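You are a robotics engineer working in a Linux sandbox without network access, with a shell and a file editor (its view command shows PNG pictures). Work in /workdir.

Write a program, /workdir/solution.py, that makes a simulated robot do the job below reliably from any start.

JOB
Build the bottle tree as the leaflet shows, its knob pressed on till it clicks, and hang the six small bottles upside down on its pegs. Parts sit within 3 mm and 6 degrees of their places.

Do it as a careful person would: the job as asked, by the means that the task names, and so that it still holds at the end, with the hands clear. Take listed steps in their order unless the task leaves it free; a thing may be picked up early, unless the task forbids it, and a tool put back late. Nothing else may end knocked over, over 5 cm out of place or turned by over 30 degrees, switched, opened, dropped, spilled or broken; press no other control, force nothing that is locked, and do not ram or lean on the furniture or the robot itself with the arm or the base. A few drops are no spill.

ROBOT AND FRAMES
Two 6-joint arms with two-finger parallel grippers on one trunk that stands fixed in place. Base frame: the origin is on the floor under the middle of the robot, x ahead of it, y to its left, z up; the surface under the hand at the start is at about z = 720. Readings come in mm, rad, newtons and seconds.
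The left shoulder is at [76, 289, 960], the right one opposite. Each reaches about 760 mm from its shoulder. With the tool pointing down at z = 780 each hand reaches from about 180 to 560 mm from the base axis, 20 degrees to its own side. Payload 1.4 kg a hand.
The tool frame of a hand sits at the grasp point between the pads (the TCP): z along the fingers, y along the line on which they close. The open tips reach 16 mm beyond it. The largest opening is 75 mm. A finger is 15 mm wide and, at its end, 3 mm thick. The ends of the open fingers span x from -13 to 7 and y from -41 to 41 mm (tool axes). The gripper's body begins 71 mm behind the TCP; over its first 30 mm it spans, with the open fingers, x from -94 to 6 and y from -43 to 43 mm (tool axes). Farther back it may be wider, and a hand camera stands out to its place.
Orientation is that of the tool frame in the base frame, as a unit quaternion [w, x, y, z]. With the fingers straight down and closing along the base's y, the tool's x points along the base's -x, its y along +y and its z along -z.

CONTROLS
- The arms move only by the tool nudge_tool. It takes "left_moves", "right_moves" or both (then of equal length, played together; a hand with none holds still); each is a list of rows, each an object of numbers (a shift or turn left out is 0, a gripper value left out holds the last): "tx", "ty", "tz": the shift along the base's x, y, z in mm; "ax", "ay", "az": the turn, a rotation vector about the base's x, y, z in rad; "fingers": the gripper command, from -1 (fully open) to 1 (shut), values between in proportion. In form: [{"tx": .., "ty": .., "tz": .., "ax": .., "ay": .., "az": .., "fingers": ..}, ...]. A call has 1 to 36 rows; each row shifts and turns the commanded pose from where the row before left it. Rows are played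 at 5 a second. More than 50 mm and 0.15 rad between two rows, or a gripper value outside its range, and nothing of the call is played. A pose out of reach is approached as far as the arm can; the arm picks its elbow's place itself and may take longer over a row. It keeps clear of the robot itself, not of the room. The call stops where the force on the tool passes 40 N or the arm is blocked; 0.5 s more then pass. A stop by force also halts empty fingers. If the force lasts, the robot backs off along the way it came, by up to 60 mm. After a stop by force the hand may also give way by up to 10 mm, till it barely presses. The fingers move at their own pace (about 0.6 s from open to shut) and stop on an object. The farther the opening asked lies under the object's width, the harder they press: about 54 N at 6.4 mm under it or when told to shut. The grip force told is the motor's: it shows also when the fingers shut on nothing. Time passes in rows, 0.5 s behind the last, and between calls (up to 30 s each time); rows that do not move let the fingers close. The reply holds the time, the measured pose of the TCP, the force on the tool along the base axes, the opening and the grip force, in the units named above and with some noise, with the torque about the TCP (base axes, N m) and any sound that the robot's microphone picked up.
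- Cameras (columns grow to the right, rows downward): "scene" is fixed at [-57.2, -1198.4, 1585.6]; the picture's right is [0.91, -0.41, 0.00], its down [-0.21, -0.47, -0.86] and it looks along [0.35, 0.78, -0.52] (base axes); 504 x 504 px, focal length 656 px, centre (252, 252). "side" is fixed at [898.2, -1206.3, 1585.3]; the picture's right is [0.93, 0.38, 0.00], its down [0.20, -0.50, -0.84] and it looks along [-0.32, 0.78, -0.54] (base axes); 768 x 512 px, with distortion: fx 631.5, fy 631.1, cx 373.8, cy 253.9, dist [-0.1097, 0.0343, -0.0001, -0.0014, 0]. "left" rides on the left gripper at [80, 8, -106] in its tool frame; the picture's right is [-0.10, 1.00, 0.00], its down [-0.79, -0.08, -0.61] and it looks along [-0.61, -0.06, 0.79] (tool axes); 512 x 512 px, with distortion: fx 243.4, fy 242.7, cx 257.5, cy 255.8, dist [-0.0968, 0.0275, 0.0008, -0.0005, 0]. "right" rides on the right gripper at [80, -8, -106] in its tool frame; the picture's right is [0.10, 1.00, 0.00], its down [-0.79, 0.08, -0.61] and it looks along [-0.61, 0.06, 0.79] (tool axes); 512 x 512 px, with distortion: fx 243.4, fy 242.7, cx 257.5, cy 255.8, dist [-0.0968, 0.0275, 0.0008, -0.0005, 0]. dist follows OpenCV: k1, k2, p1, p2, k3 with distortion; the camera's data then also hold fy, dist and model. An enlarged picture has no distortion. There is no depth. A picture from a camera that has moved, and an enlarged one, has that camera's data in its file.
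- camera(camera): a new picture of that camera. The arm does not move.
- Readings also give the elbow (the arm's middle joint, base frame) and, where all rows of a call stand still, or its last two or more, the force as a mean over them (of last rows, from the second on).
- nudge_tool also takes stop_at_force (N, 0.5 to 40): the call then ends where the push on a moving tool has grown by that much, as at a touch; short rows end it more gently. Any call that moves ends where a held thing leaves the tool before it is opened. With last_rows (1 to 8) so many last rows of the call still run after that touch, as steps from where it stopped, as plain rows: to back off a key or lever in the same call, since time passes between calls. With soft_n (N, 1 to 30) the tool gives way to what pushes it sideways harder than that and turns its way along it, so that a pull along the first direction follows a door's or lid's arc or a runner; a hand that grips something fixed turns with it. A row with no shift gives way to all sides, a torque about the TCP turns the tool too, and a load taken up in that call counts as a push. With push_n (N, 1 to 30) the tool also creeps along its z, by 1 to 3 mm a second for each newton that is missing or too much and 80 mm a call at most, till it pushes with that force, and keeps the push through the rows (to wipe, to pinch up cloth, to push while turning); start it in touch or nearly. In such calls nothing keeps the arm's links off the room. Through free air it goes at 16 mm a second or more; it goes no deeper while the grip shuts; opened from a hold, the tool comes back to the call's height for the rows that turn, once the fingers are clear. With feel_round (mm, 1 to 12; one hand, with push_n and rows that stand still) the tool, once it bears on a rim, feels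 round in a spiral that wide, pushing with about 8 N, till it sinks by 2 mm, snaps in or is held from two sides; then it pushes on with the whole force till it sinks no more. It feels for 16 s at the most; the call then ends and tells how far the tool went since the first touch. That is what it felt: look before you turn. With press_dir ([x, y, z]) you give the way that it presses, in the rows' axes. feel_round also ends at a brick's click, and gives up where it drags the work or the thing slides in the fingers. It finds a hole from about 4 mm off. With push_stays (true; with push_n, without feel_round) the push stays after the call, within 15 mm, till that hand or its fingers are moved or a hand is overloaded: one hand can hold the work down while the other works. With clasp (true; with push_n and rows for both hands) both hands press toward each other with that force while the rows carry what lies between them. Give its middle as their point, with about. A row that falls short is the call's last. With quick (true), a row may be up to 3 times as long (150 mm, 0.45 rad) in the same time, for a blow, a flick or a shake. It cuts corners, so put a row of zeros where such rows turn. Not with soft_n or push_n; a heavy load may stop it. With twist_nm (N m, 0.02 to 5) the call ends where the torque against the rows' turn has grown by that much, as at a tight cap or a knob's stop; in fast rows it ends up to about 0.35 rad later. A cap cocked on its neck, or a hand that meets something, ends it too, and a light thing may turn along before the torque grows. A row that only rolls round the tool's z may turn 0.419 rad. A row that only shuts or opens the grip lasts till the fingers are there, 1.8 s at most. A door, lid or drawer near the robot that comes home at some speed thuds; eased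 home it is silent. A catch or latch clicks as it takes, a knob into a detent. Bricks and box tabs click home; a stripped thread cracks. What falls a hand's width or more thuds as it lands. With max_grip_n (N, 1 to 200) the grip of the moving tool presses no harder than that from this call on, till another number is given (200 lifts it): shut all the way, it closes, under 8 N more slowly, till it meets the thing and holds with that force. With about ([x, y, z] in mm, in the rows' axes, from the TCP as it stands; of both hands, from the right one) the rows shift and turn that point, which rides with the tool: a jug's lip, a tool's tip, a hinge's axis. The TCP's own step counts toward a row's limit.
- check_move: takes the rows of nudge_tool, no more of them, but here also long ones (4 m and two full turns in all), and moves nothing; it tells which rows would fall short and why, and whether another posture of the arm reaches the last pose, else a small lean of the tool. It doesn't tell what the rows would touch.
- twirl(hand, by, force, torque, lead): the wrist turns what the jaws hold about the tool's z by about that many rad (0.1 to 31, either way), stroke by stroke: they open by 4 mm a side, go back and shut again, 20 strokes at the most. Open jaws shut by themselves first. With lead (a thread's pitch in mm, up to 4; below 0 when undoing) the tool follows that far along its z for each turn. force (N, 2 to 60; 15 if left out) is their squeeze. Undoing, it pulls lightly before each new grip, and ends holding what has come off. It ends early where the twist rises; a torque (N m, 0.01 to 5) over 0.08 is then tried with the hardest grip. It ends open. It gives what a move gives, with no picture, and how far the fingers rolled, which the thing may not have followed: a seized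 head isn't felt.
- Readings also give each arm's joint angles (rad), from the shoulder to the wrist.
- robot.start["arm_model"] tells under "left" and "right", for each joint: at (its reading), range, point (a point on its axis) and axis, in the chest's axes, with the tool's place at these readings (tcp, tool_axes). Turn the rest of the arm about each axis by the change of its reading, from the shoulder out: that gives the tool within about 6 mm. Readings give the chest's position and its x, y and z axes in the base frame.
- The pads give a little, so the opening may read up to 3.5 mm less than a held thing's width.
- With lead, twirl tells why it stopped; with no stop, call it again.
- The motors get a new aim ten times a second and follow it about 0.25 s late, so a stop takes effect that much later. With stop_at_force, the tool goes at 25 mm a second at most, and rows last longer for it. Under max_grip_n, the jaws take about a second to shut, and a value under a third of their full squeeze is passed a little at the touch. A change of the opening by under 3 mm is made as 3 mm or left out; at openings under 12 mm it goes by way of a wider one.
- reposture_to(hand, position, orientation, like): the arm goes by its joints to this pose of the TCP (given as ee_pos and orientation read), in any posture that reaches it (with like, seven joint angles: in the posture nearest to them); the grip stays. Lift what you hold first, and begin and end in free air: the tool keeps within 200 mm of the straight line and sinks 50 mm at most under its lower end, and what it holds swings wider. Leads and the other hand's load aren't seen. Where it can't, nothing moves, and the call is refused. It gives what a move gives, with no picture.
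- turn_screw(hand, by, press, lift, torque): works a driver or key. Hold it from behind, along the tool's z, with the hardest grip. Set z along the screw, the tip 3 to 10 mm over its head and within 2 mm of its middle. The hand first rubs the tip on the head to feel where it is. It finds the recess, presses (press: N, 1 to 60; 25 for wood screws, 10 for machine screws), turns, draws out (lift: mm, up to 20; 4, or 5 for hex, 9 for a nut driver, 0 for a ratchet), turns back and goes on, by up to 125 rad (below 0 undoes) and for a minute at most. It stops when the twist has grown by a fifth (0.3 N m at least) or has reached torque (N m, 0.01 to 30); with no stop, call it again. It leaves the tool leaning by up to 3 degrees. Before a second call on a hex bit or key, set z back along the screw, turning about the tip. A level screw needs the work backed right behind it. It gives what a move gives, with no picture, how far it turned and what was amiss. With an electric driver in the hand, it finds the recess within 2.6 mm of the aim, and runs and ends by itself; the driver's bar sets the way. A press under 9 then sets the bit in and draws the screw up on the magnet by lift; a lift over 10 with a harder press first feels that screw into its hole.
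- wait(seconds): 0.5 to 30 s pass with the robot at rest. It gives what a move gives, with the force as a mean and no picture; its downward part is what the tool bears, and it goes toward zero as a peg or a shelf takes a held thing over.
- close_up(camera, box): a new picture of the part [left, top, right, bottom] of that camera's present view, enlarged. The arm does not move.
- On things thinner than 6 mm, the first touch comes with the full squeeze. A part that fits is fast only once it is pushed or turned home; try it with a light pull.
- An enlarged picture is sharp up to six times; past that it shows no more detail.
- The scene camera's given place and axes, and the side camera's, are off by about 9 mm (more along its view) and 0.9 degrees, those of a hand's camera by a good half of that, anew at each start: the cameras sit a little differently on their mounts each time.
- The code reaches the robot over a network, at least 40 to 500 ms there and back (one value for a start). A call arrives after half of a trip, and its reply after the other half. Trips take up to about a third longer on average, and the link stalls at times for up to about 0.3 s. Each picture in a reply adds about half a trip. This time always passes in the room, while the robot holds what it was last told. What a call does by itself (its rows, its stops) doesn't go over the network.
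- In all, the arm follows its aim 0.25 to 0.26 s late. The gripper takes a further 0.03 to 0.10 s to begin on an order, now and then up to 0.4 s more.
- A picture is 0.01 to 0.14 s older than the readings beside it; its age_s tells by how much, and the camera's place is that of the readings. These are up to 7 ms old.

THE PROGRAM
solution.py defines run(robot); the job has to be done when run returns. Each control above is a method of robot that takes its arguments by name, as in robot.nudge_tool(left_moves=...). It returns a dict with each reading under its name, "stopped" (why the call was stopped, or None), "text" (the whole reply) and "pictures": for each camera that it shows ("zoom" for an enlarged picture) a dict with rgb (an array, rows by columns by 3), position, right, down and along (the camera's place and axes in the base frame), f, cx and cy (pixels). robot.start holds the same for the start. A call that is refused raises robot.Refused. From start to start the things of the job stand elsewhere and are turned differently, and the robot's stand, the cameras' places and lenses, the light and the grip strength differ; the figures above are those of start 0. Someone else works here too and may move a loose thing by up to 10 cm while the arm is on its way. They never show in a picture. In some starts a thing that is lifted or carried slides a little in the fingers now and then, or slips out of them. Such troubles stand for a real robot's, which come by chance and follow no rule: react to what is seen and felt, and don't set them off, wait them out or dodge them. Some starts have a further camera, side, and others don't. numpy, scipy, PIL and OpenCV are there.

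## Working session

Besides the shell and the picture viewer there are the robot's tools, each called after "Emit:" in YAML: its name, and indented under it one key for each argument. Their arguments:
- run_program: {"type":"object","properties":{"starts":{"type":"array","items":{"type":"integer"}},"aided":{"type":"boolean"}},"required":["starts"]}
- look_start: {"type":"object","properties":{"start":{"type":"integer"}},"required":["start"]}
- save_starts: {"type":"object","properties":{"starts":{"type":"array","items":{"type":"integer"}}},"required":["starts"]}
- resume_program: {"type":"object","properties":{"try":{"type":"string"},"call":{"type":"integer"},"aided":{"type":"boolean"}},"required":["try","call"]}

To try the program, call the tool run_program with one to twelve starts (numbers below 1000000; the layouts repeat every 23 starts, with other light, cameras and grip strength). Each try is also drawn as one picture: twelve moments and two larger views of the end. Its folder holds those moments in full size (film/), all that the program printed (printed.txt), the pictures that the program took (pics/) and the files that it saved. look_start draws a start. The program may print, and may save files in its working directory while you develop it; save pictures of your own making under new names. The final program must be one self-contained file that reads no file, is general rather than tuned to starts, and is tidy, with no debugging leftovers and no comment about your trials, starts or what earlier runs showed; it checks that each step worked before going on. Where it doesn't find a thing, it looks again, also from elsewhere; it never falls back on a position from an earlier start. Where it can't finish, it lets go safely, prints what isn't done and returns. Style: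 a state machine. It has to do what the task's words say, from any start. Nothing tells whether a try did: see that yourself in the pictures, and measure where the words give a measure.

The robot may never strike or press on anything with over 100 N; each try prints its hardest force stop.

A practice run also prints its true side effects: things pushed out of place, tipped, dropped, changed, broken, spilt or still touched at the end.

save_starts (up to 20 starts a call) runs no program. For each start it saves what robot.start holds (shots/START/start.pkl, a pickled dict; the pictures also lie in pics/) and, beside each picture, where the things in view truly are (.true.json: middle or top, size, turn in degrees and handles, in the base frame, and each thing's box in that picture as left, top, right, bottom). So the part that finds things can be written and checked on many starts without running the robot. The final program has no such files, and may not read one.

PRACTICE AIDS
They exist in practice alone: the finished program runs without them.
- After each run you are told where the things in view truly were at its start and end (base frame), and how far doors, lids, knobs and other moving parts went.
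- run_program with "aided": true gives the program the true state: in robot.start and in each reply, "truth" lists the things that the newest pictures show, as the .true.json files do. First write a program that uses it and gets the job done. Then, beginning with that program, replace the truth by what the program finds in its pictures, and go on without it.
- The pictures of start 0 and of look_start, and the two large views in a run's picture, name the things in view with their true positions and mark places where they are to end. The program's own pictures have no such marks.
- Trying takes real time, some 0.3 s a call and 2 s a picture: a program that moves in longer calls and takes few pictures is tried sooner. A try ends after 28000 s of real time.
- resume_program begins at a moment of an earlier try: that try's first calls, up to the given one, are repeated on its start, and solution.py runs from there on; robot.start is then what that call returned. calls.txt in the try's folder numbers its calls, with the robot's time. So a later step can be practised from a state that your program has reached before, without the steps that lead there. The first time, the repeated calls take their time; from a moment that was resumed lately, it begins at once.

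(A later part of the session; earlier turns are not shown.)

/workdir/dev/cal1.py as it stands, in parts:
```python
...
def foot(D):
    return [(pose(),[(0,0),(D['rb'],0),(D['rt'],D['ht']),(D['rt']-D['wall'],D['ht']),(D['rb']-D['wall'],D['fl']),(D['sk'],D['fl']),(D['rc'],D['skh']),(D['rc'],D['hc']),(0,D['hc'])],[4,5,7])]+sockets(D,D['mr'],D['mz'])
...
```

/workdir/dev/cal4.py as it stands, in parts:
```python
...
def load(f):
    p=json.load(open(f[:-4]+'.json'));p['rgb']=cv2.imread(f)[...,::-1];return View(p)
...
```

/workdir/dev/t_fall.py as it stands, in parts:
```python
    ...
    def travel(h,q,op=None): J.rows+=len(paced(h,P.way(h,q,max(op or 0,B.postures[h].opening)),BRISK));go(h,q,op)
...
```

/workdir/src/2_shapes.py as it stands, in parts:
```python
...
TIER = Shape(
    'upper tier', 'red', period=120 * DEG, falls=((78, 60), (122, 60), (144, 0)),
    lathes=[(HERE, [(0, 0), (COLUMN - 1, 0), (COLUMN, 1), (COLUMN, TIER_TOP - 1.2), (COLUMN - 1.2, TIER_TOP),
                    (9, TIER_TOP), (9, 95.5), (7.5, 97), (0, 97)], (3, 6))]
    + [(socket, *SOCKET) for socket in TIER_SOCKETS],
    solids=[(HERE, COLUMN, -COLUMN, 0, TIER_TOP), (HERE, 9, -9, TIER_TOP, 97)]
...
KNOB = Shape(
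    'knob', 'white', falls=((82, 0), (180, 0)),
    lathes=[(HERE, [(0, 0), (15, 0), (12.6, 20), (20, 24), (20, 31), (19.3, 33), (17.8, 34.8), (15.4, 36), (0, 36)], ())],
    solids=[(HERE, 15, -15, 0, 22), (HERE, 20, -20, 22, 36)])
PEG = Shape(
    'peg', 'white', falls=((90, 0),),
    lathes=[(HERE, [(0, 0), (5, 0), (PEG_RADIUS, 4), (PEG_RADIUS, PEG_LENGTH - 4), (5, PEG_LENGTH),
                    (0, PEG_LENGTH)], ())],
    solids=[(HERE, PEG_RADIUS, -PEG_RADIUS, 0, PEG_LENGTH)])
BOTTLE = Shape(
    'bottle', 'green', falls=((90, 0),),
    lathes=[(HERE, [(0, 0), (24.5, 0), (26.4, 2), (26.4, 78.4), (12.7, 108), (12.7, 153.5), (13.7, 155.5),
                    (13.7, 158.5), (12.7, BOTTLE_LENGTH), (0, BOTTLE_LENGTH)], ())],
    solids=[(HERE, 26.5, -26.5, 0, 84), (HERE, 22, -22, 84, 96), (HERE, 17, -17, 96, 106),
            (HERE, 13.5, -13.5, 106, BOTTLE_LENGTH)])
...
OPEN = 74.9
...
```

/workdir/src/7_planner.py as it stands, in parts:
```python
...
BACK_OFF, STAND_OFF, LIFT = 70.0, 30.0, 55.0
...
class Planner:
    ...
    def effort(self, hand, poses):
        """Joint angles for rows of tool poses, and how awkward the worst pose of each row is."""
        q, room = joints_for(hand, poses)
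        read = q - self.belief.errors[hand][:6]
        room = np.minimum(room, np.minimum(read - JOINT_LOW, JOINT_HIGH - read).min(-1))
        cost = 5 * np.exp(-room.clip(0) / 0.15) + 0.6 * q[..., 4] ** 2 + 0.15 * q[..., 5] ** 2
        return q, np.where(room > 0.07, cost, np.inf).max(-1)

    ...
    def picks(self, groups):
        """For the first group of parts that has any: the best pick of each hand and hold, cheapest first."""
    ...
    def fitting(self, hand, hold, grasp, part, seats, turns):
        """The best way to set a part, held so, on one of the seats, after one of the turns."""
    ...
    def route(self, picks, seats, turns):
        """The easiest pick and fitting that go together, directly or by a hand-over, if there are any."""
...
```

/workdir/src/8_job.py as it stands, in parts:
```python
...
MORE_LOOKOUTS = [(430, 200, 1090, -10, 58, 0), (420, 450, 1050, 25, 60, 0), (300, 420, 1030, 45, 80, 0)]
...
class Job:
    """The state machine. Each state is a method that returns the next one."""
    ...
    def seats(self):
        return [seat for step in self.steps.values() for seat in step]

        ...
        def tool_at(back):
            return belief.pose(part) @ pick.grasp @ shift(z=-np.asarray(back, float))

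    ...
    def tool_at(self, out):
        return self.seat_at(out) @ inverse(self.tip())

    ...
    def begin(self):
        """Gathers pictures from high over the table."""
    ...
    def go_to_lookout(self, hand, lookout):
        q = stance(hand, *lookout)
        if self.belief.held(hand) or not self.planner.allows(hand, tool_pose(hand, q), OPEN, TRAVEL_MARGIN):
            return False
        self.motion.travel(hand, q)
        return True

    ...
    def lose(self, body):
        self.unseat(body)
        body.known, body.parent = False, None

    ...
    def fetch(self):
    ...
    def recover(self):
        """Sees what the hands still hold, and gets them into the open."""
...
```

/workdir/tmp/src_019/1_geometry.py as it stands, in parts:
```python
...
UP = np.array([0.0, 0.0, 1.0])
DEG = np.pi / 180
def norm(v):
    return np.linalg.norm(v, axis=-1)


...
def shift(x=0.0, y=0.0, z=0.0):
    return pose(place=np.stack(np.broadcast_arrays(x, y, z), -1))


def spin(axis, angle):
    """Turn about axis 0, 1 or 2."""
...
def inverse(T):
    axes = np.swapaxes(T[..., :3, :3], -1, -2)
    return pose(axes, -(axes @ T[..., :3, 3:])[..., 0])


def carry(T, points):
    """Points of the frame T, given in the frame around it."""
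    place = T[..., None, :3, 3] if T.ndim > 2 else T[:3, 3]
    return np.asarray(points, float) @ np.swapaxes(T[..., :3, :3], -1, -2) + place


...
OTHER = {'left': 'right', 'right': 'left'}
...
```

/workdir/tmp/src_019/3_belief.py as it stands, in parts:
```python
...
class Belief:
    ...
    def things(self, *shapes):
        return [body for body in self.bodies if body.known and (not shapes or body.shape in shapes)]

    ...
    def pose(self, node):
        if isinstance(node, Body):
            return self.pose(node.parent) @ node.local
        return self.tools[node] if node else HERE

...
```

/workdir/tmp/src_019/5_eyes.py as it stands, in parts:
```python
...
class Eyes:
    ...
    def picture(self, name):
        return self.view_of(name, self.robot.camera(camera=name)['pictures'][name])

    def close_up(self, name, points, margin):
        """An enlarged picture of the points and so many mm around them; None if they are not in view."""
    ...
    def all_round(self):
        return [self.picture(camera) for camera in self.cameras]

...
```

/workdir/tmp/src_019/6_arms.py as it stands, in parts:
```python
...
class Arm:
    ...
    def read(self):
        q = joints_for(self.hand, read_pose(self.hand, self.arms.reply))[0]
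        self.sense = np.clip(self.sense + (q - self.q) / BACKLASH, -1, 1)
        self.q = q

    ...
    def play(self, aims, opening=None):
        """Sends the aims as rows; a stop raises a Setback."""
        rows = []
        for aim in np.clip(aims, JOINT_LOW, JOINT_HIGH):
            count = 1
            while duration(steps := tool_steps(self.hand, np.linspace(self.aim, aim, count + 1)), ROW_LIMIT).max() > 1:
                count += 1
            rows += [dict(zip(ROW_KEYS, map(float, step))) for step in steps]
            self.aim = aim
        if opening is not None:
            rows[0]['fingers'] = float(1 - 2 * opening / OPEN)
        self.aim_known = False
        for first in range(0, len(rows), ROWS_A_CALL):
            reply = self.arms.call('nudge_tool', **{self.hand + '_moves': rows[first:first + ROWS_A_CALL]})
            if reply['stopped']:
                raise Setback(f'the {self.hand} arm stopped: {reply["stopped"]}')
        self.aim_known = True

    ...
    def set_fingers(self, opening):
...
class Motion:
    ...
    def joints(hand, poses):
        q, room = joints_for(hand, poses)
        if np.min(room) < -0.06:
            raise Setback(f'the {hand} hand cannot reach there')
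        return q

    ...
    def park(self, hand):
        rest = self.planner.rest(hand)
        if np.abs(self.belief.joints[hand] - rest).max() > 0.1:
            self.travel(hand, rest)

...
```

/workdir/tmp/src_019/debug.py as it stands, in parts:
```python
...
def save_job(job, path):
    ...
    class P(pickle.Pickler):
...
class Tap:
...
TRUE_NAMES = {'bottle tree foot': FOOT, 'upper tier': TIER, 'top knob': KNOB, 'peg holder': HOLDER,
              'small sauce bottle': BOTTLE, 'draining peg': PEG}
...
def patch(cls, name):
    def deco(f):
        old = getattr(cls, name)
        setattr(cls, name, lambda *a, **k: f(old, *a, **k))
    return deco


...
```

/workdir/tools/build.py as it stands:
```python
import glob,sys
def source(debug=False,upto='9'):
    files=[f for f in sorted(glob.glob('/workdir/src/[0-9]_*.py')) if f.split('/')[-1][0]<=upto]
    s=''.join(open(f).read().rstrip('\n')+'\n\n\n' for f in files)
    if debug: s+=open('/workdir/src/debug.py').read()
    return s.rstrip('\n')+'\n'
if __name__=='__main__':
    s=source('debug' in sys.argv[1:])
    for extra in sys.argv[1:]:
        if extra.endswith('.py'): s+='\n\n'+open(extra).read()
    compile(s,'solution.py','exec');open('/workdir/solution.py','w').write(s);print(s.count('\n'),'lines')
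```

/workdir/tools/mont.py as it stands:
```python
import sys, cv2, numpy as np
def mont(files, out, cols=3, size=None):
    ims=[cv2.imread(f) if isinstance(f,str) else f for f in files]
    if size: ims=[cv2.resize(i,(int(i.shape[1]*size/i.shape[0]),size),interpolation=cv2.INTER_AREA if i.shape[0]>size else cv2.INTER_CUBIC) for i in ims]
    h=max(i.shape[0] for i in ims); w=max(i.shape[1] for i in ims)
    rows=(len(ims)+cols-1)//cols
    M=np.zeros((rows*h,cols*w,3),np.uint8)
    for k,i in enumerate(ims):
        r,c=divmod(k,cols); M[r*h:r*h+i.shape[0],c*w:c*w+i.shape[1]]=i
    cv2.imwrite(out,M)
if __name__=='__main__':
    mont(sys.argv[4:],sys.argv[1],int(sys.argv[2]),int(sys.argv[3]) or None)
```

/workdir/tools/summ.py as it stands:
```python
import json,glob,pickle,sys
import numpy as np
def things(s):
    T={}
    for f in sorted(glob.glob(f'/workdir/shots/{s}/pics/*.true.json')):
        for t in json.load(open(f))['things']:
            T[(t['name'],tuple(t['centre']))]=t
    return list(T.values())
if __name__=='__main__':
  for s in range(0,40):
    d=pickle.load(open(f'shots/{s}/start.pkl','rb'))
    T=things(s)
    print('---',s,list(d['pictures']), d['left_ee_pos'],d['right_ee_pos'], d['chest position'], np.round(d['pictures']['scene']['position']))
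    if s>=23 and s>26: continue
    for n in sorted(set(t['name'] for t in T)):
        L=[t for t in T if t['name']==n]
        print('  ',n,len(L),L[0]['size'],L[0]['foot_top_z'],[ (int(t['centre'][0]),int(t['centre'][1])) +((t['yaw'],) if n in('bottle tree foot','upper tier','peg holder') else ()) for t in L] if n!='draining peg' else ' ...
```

```bash
cd /workdir; cat dev/fall.py dev/t_fall.py dev/load.py; sed -n 1,80p dev/t_plan.py
```

```text
# quasi-static drop: poses of fallen parts near their way to the tree
from t_plan import *
from scipy.optimize import minimize
def world(s,stage):
    J=Job(Rb);B=J.belief;L=layout(s);Z=np.eye(6)*1e-6;J.sought=[];J.gathered=9
    for n in('foot','holder','tier','knob'): B.put(getattr(J,n),None,L[n],Z)
    for b,T in zip(J.bottles,L['bottles']): B.put(b,None,T,Z)
    for b,T in zip(J.pegs,HOLES): B.put(b,J.holder,T,Z)
    order=[J.tier,J.knob,*J.pegs,*sorted(J.bottles,key=J.planner.elbow_room)]
    for st,b in zip(J.seats[:stage],order): B.put(b,st.owner,st.frame@st.kind.slump@inverse(st.kind.tip),Z);st.part=b
    J.eyes.look=lambda *a:None
    for h in SIDE: B.visit({**B.postures,h:Posture(J.planner.rest(h),np.zeros(6),OPEN)})
    return J,order[stage]
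def drop(J,part,rng):
    B=J.belief;S=np.vstack([J.planner.solids(part)[1:],carry_solids(J.foot.local,np.array([[0,0,-10,0,0,1,120,0,15.]]))]);sh=part.shape
    bl=[]
    for x,y,z,*a,r,_,h in sh.solids:
        a=np.array(a);u=unit(np.cross(a,(.6,.8,0)));v=np.cross(a,u);e=min(3,r)if r>8 else r
        for t in np.linspace(e-h,h-e,int(2*h/7)+2): bl+=[(*(np.array([x,y,z])+t*a+(r-e)*(np.cos(g)*u+np.sin(g)*v)),e) for g in np.arange(0,6.28,.35 if r>8 else 7)]
    bl=np.array(bl);com=sh.middle*UP*(.8 if sh is BOTTLE else 1.2 if sh is KNOB else 1);bl[:,:3]-=com
    goal=J.foot.local[:3,3] if sh is not BOTTLE else np.array([400,-100,0])
    p=B.pose(part)[:3,3];p=p+rng.uniform(0,.9)*(goal-p)+rng.normal(0,35,3);p[0]=max(p[0],330);p[2]=1100
    T=pose(Rotation.random(random_state=rng).as_matrix(),p)
    gap=lambda T:np.minimum(distances(P:=carry(T,bl[:,:3]),S),P[...,2]-TABLE)-bl[:,3]
    while gap(T).min()>0: T[2,3]-=max(gap(T).min(),1)
    S=S[norm(S[:,:2]-p[:2])<300] if (norm(S[:,:2]-p[:2])<300).any() else S
    k=np.array([1,1,1,.02,.02,.02]);E=lambda T:T[...,2,3]+2*(gap(T).clip(max=0)**2).sum(-1)
    for _ in range(6):
        def f(x):
            e=E(T@pose_of_step((x+np.vstack([np.zeros(6),np.eye(6)*1e-4]))*k));return e[0],(e[1:]-e[0])/1e-4
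        e0=E(T);T=T@pose_of_step(k*minimize(f,np.zeros(6),jac=True,method='L-BFGS-B',bounds=[(-30,30)]*6,options=dict(maxiter=80,ftol=1e-7)).x)
        if e0-E(T)<.5: break
    return T@shift(*-com)
if __name__=='__main__':
    rng=np.random.default_rng(int(sys.argv[1]));out=[]
    for s in range(23):
        for stage in (0,0,1,int(rng.integers(2,5)),int(rng.integers(2,8)),int(rng.integers(8,14))):
            J,part=world(s,stage);out.append((s,stage,drop(J,part,rng)))
    pickle.dump(out,open(f'/workdir/tmp/falls{sys.argv[1]}.pkl','wb'))
# dry run of the real states with ideal motion
from fall import *
def ideal(J):
    B,P=J.belief,J.planner;J.rows=0
    def go(h,q,op=None):
        B.visit({**B.postures,h:Posture(q,np.zeros(6),op or B.postures[h].opening)})
    def travel(h,q,op=None): J.rows+=len(paced(h,P.way(h,q,max(op or 0,B.postures[h].opening)),BRISK));go(h,q,op)
    J.motion.travel=travel
    J.motion.slide=lambda h,T,*a,**k:go(h,Motion.joints(h,T))
    J.motion.sweep=lambda h,T,*a,**k:go(h,Motion.joints(h,T)[-1])
    def take(p):
        G=B.pose(p.part)@p.grasp;travel(p.hand,Motion.joints(p.hand,G@shift(z=-70)),p.hold.opening);J.ways_out[p.hand]=B.pose(p.hand),p.hold.opening;go(p.hand,Motion.joints(p.hand,G),p.hold.width)
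    J.take=take;J.expect=lambda *a:None
    for h,a in J.arms.items(): a.relax=lambda:None;a.set_fingers=lambda o,h=h:go(h,B.joints[h],o)
    def approach():
        h=J.pick.hand;J.motion.park(OTHER[h]);travel(h,Motion.joints(h,J.tool_at(J.fitting.seat.kind.depth+30)));J.motion.slide(h,J.tool_at(0));J.release()
        J.setbacks,J.turns,J.unchecked=[],0,False;return J.choose
    J.approach=approach
def play(J,until):
    st,o=J.choose,''
    try:
        while not until() and len(o)<600:
            n=st.__name__
            if n in('give_up','inspect'): return o+n
            st=st()
            if n!='choose':
                k=KINDS[J.part.shape];o+=n[:4]+(':'+J.pick.hand[0]+(str(k.fallen.index(J.pick.hold)) if J.pick.hold in k.fallen else '') if n=='fetch' else '')+' '
    except Setback as e: o+='!!'+str(e)
    return o
if __name__=='__main__':
    import collections;C=collections.Counter()
    for i,(s,stage,T) in enumerate(pickle.load(open(f'/workdir/tmp/falls{sys.argv[1]}.pkl','rb'))):
        if sys.argv[2:] and str(i) not in sys.argv[2:]: continue
        J,part=world(s,stage);J.belief.put(part,None,T,np.eye(6));ideal(J);t0=time.time()
        old=J.planner.picks;J.planner.picks=lambda g:old([[part]])
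        o=play(J,lambda:isinstance(part.parent,Body));ok=isinstance(part.parent,Body);C[part.shape.name,ok]+=1
        m=carry(T,part.shape.middle*UP)
        if not ok or 'put_' in o or time.time()-t0>15: print(i,s,part.shape.name,m.round(),'r%.0f h%.0f up%.2f'%(norm((m-J.foot.local[:3,3])[:2]),distances(m[None],carry_solids(J.holder.local,HOLDER.solids))[0],T[2,2]),o[:90],'%.0fs'%(time.time()-t0),flush=True)
    print(sorted(C.items()))
# exec all src files in the importing script's namespace, keeping file names for tracebacks
import glob,sys,pickle,time,json
sys.path[:0]=['/workdir/tools']
from mont import mont
for _f in sorted(glob.glob('/workdir/src/[0-9]_*.py')): exec(compile(open(_f).read(),_f,'exec'))
np.set_printoptions(precision=2,suppress=True,linewidth=170)
from load import *
from summ import things
def layout(s):
    T=things(s);g=lambda n:[t for t in T if t['name']==n];P=lambda t,y=0:shift(*t['centre'][:2],720)@spin(2,(t['yaw']+y)*DEG)
    t=g('upper tier')[0]
    return dict(foot=P(g('bottle tree foot')[0],30),holder=P(g('peg holder')[0]),bottles=[P(t) for t in g('small sauce bottle')],tier=P(t,-30),knob=P(g('top knob')[0]))
class Rb:
    start=pickle.load(open('/workdir/shots/0/start.pkl','rb'))
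def test(s,stop=None):
    J=Job(Rb);B=J.belief;P=J.planner;L=layout(s);Z=np.eye(6)*1e-6;t0=time.time();J.sought=[]
    for n in('foot','holder','tier','knob'): B.put(getattr(J,n),None,L[n],Z)
    for b,T in zip(J.bottles,L['bottles']): B.put(b,None,T,Z)
    for b,T in zip(J.pegs,HOLES): B.put(b,J.holder,T,Z)
    J.eyes.look=lambda *a:None
    def go(h,q,op=OPEN,plan=True):
        if plan:
            try: n=len(paced(h,P.way(h,q,op),BRISK))
            except Setback: print('[noway]',h,B.pose(h)[:3,3],tool_pose(h,q)[:3,3],[b.shape.name for b in B.things() if b.parent==h]);n=0
            rows.append(n)
        B.visit({**B.postures,h:Posture(q,np.zeros(6),op)})
    at=lambda h,T,op,plan=False:go(h,joints_for(h,T)[0],op,plan)
    rows=[]
    for h in SIDE: go(h,P.rest(h),plan=False)
    def park(h):
        if abs(B.joints[h]-P.rest(h)).max()>.1: go(h,P.rest(h))
    out=f"{s} foot {L['foot'][:2,3]} "
    try:
      for _ in range(90):
        st=J.choose()
        if st==J.gather: st=st()
        pk,f=J.pick,J.fitting;h=pk.hand;part=pk.part
        if st==J.inspect: break
        if st==J.turn:
            J.turns+=1
            if part.parent in SIDE: park(h);out+='*'
            pk,a=P.turning(J.tier,f.turn);h=pk.hand;park(OTHER[h]);at(h,B.pose(J.tier)@pk.grasp@shift(z=-70),64,True)
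            J.foot.local=a[-1]@J.foot.local;at(h,B.pose(J.tier)@pk.grasp@shift(z=-70),64);out+=f'({h[0]}{yaw_of(a[-1])/DEG:.0f} x{J.foot.local[0,3]:.0f})'
        elif st==J.fetch:
            park(OTHER[h]);G=B.pose(part)@pk.grasp
            at(h,G@shift(z=-70),pk.hold.opening,True);at(h,G,pk.hold.width);B.attach(part,h);at(h,shift(z=LIFT)@G,pk.hold.width)
        elif st==J.hand_over:
            q,p2=P.meeting(part,f.hold);park(p2.hand)
            go(h,q,pk.hold.width);G=B.pose(part)@p2.grasp;at(p2.hand,G@shift(z=-70),OPEN,True);at(p2.hand,G,53);B.attach(part,p2.hand);at(h,B.pose(h)@shift(z=-70),50);out+=f'{h[0]}{B.pose(part)[2,3]:.0f}>';J.pick=p2
        elif st==J.put_down:
            park(OTHER[h]);T=P.free_spot(part,pk.hold.opening,h if part.shape is BOTTLE else OTHER[h]);G=T@inverse(part.local);at(h,shift(z=LIFT)@G,pk.hold.width,True);B.put(part,None,T,Z);at(h,G@shift(z=-70),pk.hold.opening);out+=f'[down {T[0,3]:.0f},{T[1,3]:.0f}]'
            J.setbacks.append('');assert len(J.setbacks)<5,'LOOP'
        elif st==J.approach:
            park(OTHER[h]);at(h,J.tool_at(f.seat.kind.depth+30),pk.hold.width,True);at(h,J.tool_at(0),pk.hold.width);B.attach(part,f.seat.owner);f.seat.part=part;at(h,B.pose(h)@shift(z=-70),pk.hold.opening)
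            J.turns=0;J.setbacks=[];out+=f"{h[0].upper()}{np.degrees(np.arctan2(f.hold.grasp[2,0],f.hold.grasp[2,2])):.0f} "
    except (Setback,AssertionError) as e: out+='!!'+str(e)
    print(out,f'| rows {sum(rows)} max {max(rows or [0])} {time.time()-t0:.0f}s',flush=True)
    return J
if __name__=='__main__':
    for s in map(int,sys.argv[1:]): test(s)
```

```bash
cd /workdir; cat src/debug.py dev/crop.py dev/replay.py exp/r.py
```

```text
# ------------------------------------------------------------------------ development only
import os, pickle, time, traceback, sys
np.set_printoptions(precision=1, suppress=True, linewidth=200)
_G = globals()
_LOG = [None]
OVERLAYS = True
RESUME = None
STOP_AT = None


def log(*a):
    if _LOG[0] is None:
        _LOG[0] = open('log.txt', 'w')
    print(*a, file=_LOG[0], flush=True)


def _named():
    names = {k: v for k, v in _G.items() if isinstance(v, (type, Shape))}
    for s, k in KINDS.items():
        names['kind:' + s.name] = k
        for use in ('fallen', 'fitting', 'standing'):
            for i, hold in enumerate(getattr(k, use)):
                names[f'hold:{s.name}:{use}:{i}'] = hold
    return names


def save_job(job, path):
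    ids = {id(v): k for k, v in _named().items()}
    ids[id(job.arms.robot)] = 'robot'

    class P(pickle.Pickler):
        def persistent_id(self, o):
            return ids.get(id(o))
    with open(path, 'wb') as f:
        P(f, 4).dump(job)


def load_job(path, robot):
    names = {**_named(), 'robot': robot}

    class U(pickle.Unpickler):
        def persistent_load(self, k):
            return names[k]
    return U(open(path, 'rb')).load()


View.__getstate__ = lambda s: {**s.__dict__, 'cache': {}}
Arm.droop_here, Job.unchecked = np.zeros(6), False
STANDARD = ('t:', 'left', 'right', 'chest', 'truth')


class Tap:
    def __init__(self, robot, first=0):
        self._r, self.start, self.Refused, self.n = robot, robot.start, robot.Refused, first
        self.replies, self.truth, self.last = {0: robot.start}, {}, robot.start

    def __getattr__(self, name):
        f = getattr(self._r, name)

        def call(**kw):
            self.n += 1
            try:
                reply = f(**kw)
            except self.Refused as e:
                log(f'  #{self.n} {name} REFUSED {e}')
                self.replies[self.n] = ('refused', str(e))
                raise
            self.replies[self.n] = {**reply, 'call': (name, kw), 'pictures': {
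                k: {a: b for a, b in p.items() if a != 'rgb'} for k, p in reply.get('pictures', {}).items()}}
            if 'left_ee_pos' in reply:
                self.last = reply
                hands = [h for h in SIDE if h + '_moves' in kw or kw.get('hand') == h] or list(SIDE)
                extra = [l[:170] for l in reply['text'].split('\n') if l.strip() and not l.startswith(STANDARD)]
                log(f'  #{self.n} t{reply["t"]:.0f} {name[:5]}', *[
                    f'{h[0]}{len(kw.get(h + "_moves", ()))} p{np.array(reply[h + "_ee_pos"])} F{np.array(reply[h + "_wrist_force"])}'
                    f' w{reply[h + "_gripper_width"]} g{reply[h + "_grip_force"]}' for h in hands], *extra)
            elif reply.get('truth'):
                self.truth = reply['truth']
            return reply
        return call


def overlay(eyes, view, k=1.0, bodies=None):
    B = eyes.belief
    B.visit(view.postures)
    im = cv2.resize(np.ascontiguousarray(view.rgb[..., ::-1]), None, fx=k, fy=k, interpolation=cv2.INTER_CUBIC)
    for b in bodies or B.things():
        o = Outline(view, b.shape, B.relation(eyes.cameras[view.camera], b)[0], eyes.blockers(view, b))
        for p, pl in zip(o.pixels, o.plain):
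            cv2.circle(im, tuple(int(v) for v in ((p + .5) * k - .5) * 16), 11, (0, 255, 255) if pl else (255, 255, 0), -1, cv2.LINE_AA, 4)
    return im


def label(B, b):
    return b.shape.name.split()[-1][:4] + str([x for x in B.bodies if x.shape is b.shape].index(b))


TRUE_NAMES = {'bottle tree foot': FOOT, 'upper tier': TIER, 'top knob': KNOB, 'peg holder': HOLDER,
              'small sauce bottle': BOTTLE, 'draining peg': PEG}


def truth_error(tap, B, b):
    c = carry(B.pose(b), b.shape.middle * UP)
    near = [t for t in tap.truth or () if TRUE_NAMES.get(t['name']) is b.shape]
    if not near:
        return ''
    e = min((c - t['centre'] for t in near), key=norm)
    return 'e(%.0f,%.0f,%.0f)' % tuple(e)


def patch(cls, name):
    def deco(f):
        old = getattr(cls, name)
        setattr(cls, name, lambda *a, **k: f(old, *a, **k))
    return deco


@patch(Eyes, 'observe')
def _observe(old, self, view, bodies, *a, **k):
    B = self.belief
    before = {b: B.pose(b) for b in bodies}
    result = old(self, view, bodies, *a, **k)
    if view is not None and (len(bodies) > 1 or not view.lens.any() and view.focal[0] != self.wide[view.camera].focal[0]):
        n = self.robot.n
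        log(f'  #{n} look {view.camera} f{view.focal[0]:.0f}', *[
            f'{label(B, b)}:q{f.quality:.2f}' + (f's{f.surprise:.0f}' if f.surprise > 8 else '')
            + (f'd{d:.0f}' if (d := norm(carry(B.pose(b), b.shape.middle) - carry(before[b], b.shape.middle))) > 1.5 else '')
            + (truth_error(self.robot, B, b) if b.parent in SIDE or b.shape is FOOT else '')
            for b, f in result.items()])
        if OVERLAYS:
            os.makedirs('ov', exist_ok=True)
            cv2.imwrite(f'ov/{n:03d}.jpg', overlay(self, view, bodies=bodies), [cv2.IMWRITE_JPEG_QUALITY, 92])
    return result


@patch(Eyes, 'find')
def _find(old, self, body, *a, **k):
    ok = old(self, body, *a, **k)
    T = self.belief.pose(body)
    log('  find', label(self.belief, body), ok, T[:3, 3], 'yaw %.0f up %.2f' % (yaw_of(T) / DEG, T[2, 2]))
    return ok


@patch(Motion, 'trim')
def _trim(old, self, hand, goal, frame, *a, **k):
    def miss():
        return step_of_pose(inverse(goal) @ self.belief.pose(hand) @ frame) * [1, 1, 1, 1 / DEG, 1 / DEG, 1 / DEG]
    before = miss()
    result = old(self, hand, goal, frame, *a, **k)
    log('  trim', before, '->', miss())
    return result


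@patch(Job, 'miss')
def _miss(old, self):
    m = old(self)
    text = str(m * [1, 1, 1, 1 / DEG, 1 / DEG, 1 / DEG])
    if text != _G.get('_last_miss'):
        effect = self.belief.doubt(self.fitting.seat.owner, self.part)
        to_tip = adjoint(inverse(self.fitting.seat.kind.tip))
        log('  miss', text, 'sd', np.sqrt(np.diag(to_tip @ effect @ to_tip.T))[:3])
    _G['_last_miss'] = text
    return m


@patch(Motion, 'press')
def _press(old, self, hand, poses, frame, force):
    log(f'  press F{norm(force):.1f} rows {len(poses)} twist {np.ptp(step_of_pose(inverse(poses[-1] @ frame) @ poses @ frame)[:, 5]) / DEG:.0f}')
    return old(self, hand, poses, frame, force)


@patch(Eyes, 'confirm')
def _confirm(old, self, body, views):
    ok = old(self, body, views)
    log('  confirm', label(self.belief, body), ok)
    return ok


@patch(Setback, '__init__')
def _setback(old, self, text, **k):
    old(self, text, **k)
    log('  !! SETBACK', text)
    SETBACKS.append(text)


SETBACKS = []


def run(robot):
    tap, t0 = Tap(robot, RESUME[1] if RESUME else 0), time.process_time()
    if RESUME:
        job = load_job(f'/workdir/runs/{RESUME[0]}/snap/{RESUME[1]:03d}.pkl', tap)
        state = getattr(job, job.debug_state)
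    else:
        job = Job(tap)
        state = job.begin
    os.makedirs('snap', exist_ok=True)
    names = []
    try:
        while state:
            job.debug_state = state.__name__
            if not os.path.exists(f'snap/{tap.n:03d}.pkl'):
                save_job(job, f'snap/{tap.n:03d}.pkl')
            what = ''
            if getattr(job, 'pick', None) and state.__name__ in ('fetch', 'approach'):
                what = f'{job.pick.hand} {label(job.belief, job.pick.part)}'
            log(f'== {state.__name__} @{tap.n} t{tap.last["t"]:.0f} cpu{time.process_time() - t0:.0f}', what)
            names.append(state.__name__)
            if STOP_AT and STOP_AT(job, names):
                break
            state = job.step(state) if hasattr(job, 'step') else state()
    except Exception:
        log(traceback.format_exc())
        print('ERROR', traceback.format_exc()[-400:])
    finally:
        pickle.dump(tap.replies, open('replies.pkl', 'wb'))
        print(f'calls {tap.n} t {tap.last["t"]:.0f} cpu {time.process_time() - t0:.0f}', {n: names.count(n) for n in ('survey', 'turn', 'fetch', 'enter', 'regrip', 'put_down', 'check')},
              [text[:48] for text in SETBACKS[:8]])
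# crop.py RUN SNAP x y z half n... : crops around a world point
from replay import *
quiet()
def views_at(J,R,ns):
    out=[]
    for n in range(1,max(ns)+1):
        if n in R and isinstance(R[n],dict) and 'left_ee_pos' in R[n] and n>J.arms.robot.n: J.arms.reply=R[n];[a.read() for a in J.arms.values()];J.arms.report()
        if n in ns: out.append(J.eyes.view_of(R[n]['call'][1]['camera'],pic(R,n)))
    return out
def crops(J,views,p,half,bodies=None,cols=5,size=300):
    fs=[]
    for k,v in enumerate(views):
        J.belief.visit(v.postures);s=carry(inverse(J.belief.pose(J.eyes.cameras[v.camera])),p)
        if not v.shows(s): continue
        h=half*v.focal[0]/s[2];z=size/2/h
        im=overlay(J.eyes,v,z,bodies) if bodies else cv2.resize(v.rgb[...,::-1],None,fx=z,fy=z,interpolation=cv2.INTER_CUBIC)
        cv2.imwrite(f:=f'/workdir/tmp/c{k}.png',cv2.getRectSubPix(im,(size,size),tuple(float(x) for x in (v.pixels(s)+.5)*z)));fs.append(f)
    mont(fs,'/workdir/tmp/m.jpg',min(cols,len(fs)),size)
if __name__=='__main__':
    run,at=sys.argv[1],int(sys.argv[2]);J,r=job_at(run,at,False)
    ns=[n for n in map(int,sys.argv[7:]) if r.R[n]['pictures']]
    crops(J,views_at(J,r.R,ns),np.array(sys.argv[3:6],float),float(sys.argv[6]));print(ns)
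import load
exec(compile(open('/workdir/src/debug.py').read(),'/workdir/src/debug.py','exec'),load.__dict__)
load.OVERLAYS=False
from load import *
_LOG,_G=load._LOG,load._G
_LOG[0]=sys.stdout
def quiet(on=True): _LOG[0]=open(os.devnull,'w') if on else sys.stdout
class Done(Exception): pass
def replies(run):
    R=pickle.load(open(f'/workdir/runs/{run}/replies.pkl','rb'))
    files=[f for f in sorted(glob.glob(f'/workdir/runs/{run}/pics/*.png'),key=lambda f:int(os.path.basename(f).split('_')[0])) if not os.path.basename(f).startswith('000')]
    ns=[n for n in sorted(R) if n and isinstance(R[n],dict) and R[n]['pictures']]
    for n,f in zip(ns[::-1],files[::-1]): R[n]['file']=f
    return R
def raw(R,n): return cv2.imread(R[n]['file'])
def pic(R,n):
    (k,p),=R[n]['pictures'].items();return {**p,'rgb':raw(R,n)[...,::-1].copy()}
class Replay:
    class Refused(Exception): pass
    def __init__(s,run,n=0,until=10**6): s.R=replies(run);s.n=n;s.start=s.R[0];s.until=until;s.truth=None
    def __getattr__(s,name):
        def call(**kw):
            if s.n>=s.until or s.n+1 not in s.R: raise Done
            s.n+=1;r=s.R[s.n]
            if isinstance(r,tuple): raise s.Refused(r[1])
            if r['call'][0]!=name: print('diverged at',s.n,name,r['call'][0]);raise Done
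            if r['pictures']: r={**r,'pictures':{k:pic(s.R,s.n) for k in r['pictures']}};s.truth=r.get('truth')
            return r
        return call
def snaps(run): return sorted(int(os.path.basename(f)[:-4]) for f in glob.glob(f'/workdir/runs/{run}/snap/*.pkl'))
def job_at(run,n,go=True):
    """the job right before call n+1"""
    k=max(s for s in snaps(run) if s<=n);r=Replay(run,k,n);J=load_job(f'/workdir/runs/{run}/snap/{k:03d}.pkl',r)
    st=getattr(J,J.debug_state)
    try:
        while st and go and k<n: st=J.step(st) if hasattr(J,'step') else st()
    except Done: pass
    return J,r
def STOP_AT(job, names):
    return len(SETBACKS) >= 12
@patch(Eyes, 'settle')
def _settle(old, self, body, views, *a):
    before = body.local
    old(self, body, views, *a)
    if body.local is not before:
        log('  settled', label(self.belief, body), step_of_pose(inverse(before) @ body.local) * [1, 1, 1, 57, 57, 57])
```

```bash
cd /workdir; cat > exp/e4.py <<'EOF'
# collects pictures of dropped parts
OVERLAYS = False
DROP = [None]
@patch(Arms, 'call')
def _call(old, self, control, **kw):
    if DROP[0] and control == 'nudge_tool':
        (rows,), (share, opening), DROP[0] = kw.values(), DROP[0], None
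        rows[int(share * (len(rows) - 1))]['fingers'] = float(1 - 2 * opening / OPEN)
    return old(self, control, **kw)

def run(robot):
    tap = Tap(robot)
    J = Job(tap); B, P, M, E = J.belief, J.planner, J.motion, J.eyes
    rng = np.random.default_rng(int(abs(robot.start['left_ee_pos'][0]) * 10))
    J.begin()()
    done = []
    for k, (shape, where) in enumerate(((PEG, 'lift'), (BOTTLE, 'way'), (PEG, 'seat'), (TIER, 'way'), (KNOB, 'way'))):
        try:
            parts = [b for b in B.things(shape)]
            J.pick = pick = P.picks([[p] for p in sorted(parts, key=P.elbow_room)] if shape is BOTTLE else [parts])[0][1]
            if shape is TIER or where == 'seat':
                J.pick, J.fitting = P.route(P.picks([parts]), J.seats[:1] if shape is TIER else J.seats[2:5], np.zeros(1))
                pick = J.pick
            h, part = pick.hand, pick.part
            J.fetch()
            if where == 'lift':
                J.arms[h].set_fingers(pick.hold.opening)
            else:
                if (shape is TIER or where == 'seat') and J.fitting:
                    goal = J.tool_at(J.fitting.seat.kind.depth + STAND_OFF)
                else:
                    to = np.array([400, -150, 830]) if shape is BOTTLE else J.foot.local[:3, 3] + (-40, 0, 230)
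                    goals = shift(*to) @ spin(2, np.arange(24) * 15 * DEG) @ inverse(part.local)
                    goal = goals[P.effort(h, goals[:, None])[1].argmin()]
                DROP[0] = (rng.uniform(0.45, 1) if shape in (TIER, PEG) else rng.uniform(0.1, 0.9), pick.hold.opening)
                M.travel(h, M.joints(h, goal))
            J.arms[h].load = 0.0
            J.lose(part)
            first = E.all_round()
            for hand in (h, OTHER[h]):
                J.go_to_lookout(hand, MORE_LOOKOUTS[0]) or M.park(hand)
            wide, truth = [], []
            for c in E.cameras:
                wide.append(E.picture(c)); truth += [t for t in tap.truth if TRUE_NAMES.get(t['name']) is shape]
            known = [carry(B.pose(b), b.shape.middle * UP) for b in B.things(shape)] + [c for s, c in done if s is shape] + [np.zeros(3)]
            t = max(truth, key=lambda t: min(norm(c - t['centre']) for c in known))
            spot = np.array(t['centre']) + np.r_[rng.uniform(-25, 25, 2), 0]
            close = [v for c in E.cameras if (v := E.close_up(c, spot, shape.radius + 50))]
            done.append((shape, np.array(t['centre'])))
            save_job(J, f'job{k}.pkl')
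            pickle.dump(dict(index=B.bodies.index(part), truth=t, spot=spot, first=[v.__getstate__() for v in first], wide=[v.__getstate__() for v in wide], close=[v.__getstate__() for v in close]) if 0 else 0, open('x', 'wb'))
            J.case = dict(part=part, truth=t, spot=spot, first=first, wide=wide, close=close)
            save_job(J, f'job{k}.pkl')
            print(shape.name, np.round(t['centre']), np.round(t['size']), 'r%.0f' % norm((J.foot.local[:3, 3] - t['centre'])[:2]))
        except Exception as e:
            print(k, 'ERR', traceback.format_exc()[-300:])
            try:
                J.recover()
            except Exception:
                break
EOF
python - <<'EOF'
import re
s=open('/workdir/exp/e4.py').read()
s=''.join(l for l in s.splitlines(True) if 'pickle.dump(dict(index' not in l)
s=s.replace("            save_job(J, f'job{k}.pkl')\n            J.case","            J.case")
open('/workdir/exp/e4.py','w').write(s)
EOF
python tools/build.py debug exp/e4.py; python -c "import solution"; python - <<'EOF'
import json,glob
t=json.load(open(glob.glob('/workdir/shots/0/pics/*scene*.true.json')[0]))
print(str(t)[:700])
EOF
```

```text
2678 lines
{'time_s': 0.0, 'things': [{'name': 'bottle tree foot', 'centre': [429.0, -71.0, 785.0], 'size': [260.0, 260.0, 130.0], 'yaw': -94.0, 'tilt': 0, 'foot_top_z': [720.0, 850.0], 'box': [195, 252, 311, 336]}, {'name': 'upper tier', 'centre': [678.0, 439.0, 768.0], 'size': [106.0, 96.0, 97.0], 'yaw': 0.0, 'tilt': 0, 'foot_top_z': [720.0, 817.0], 'box': [249, 165, 283, 199]}, {'name': 'draining peg', 'centre': [327.0, 248.0, 785.0], 'size': [15.0, 15.0, 115.0], 'yaw': -89.0, 'tilt': 0, 'foot_top_z': [728.0, 843.0], 'box': [162, 204, 170, 235]}, {'name': 'small sauce bottle', 'centre': [641.0, -126.0, 800.0], 'size':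 [53.0, 53.0, 160.0], 'yaw': 43.0, 'tilt': 0, 'foot_top_z': [720.0, 880.0], 'box': 
```

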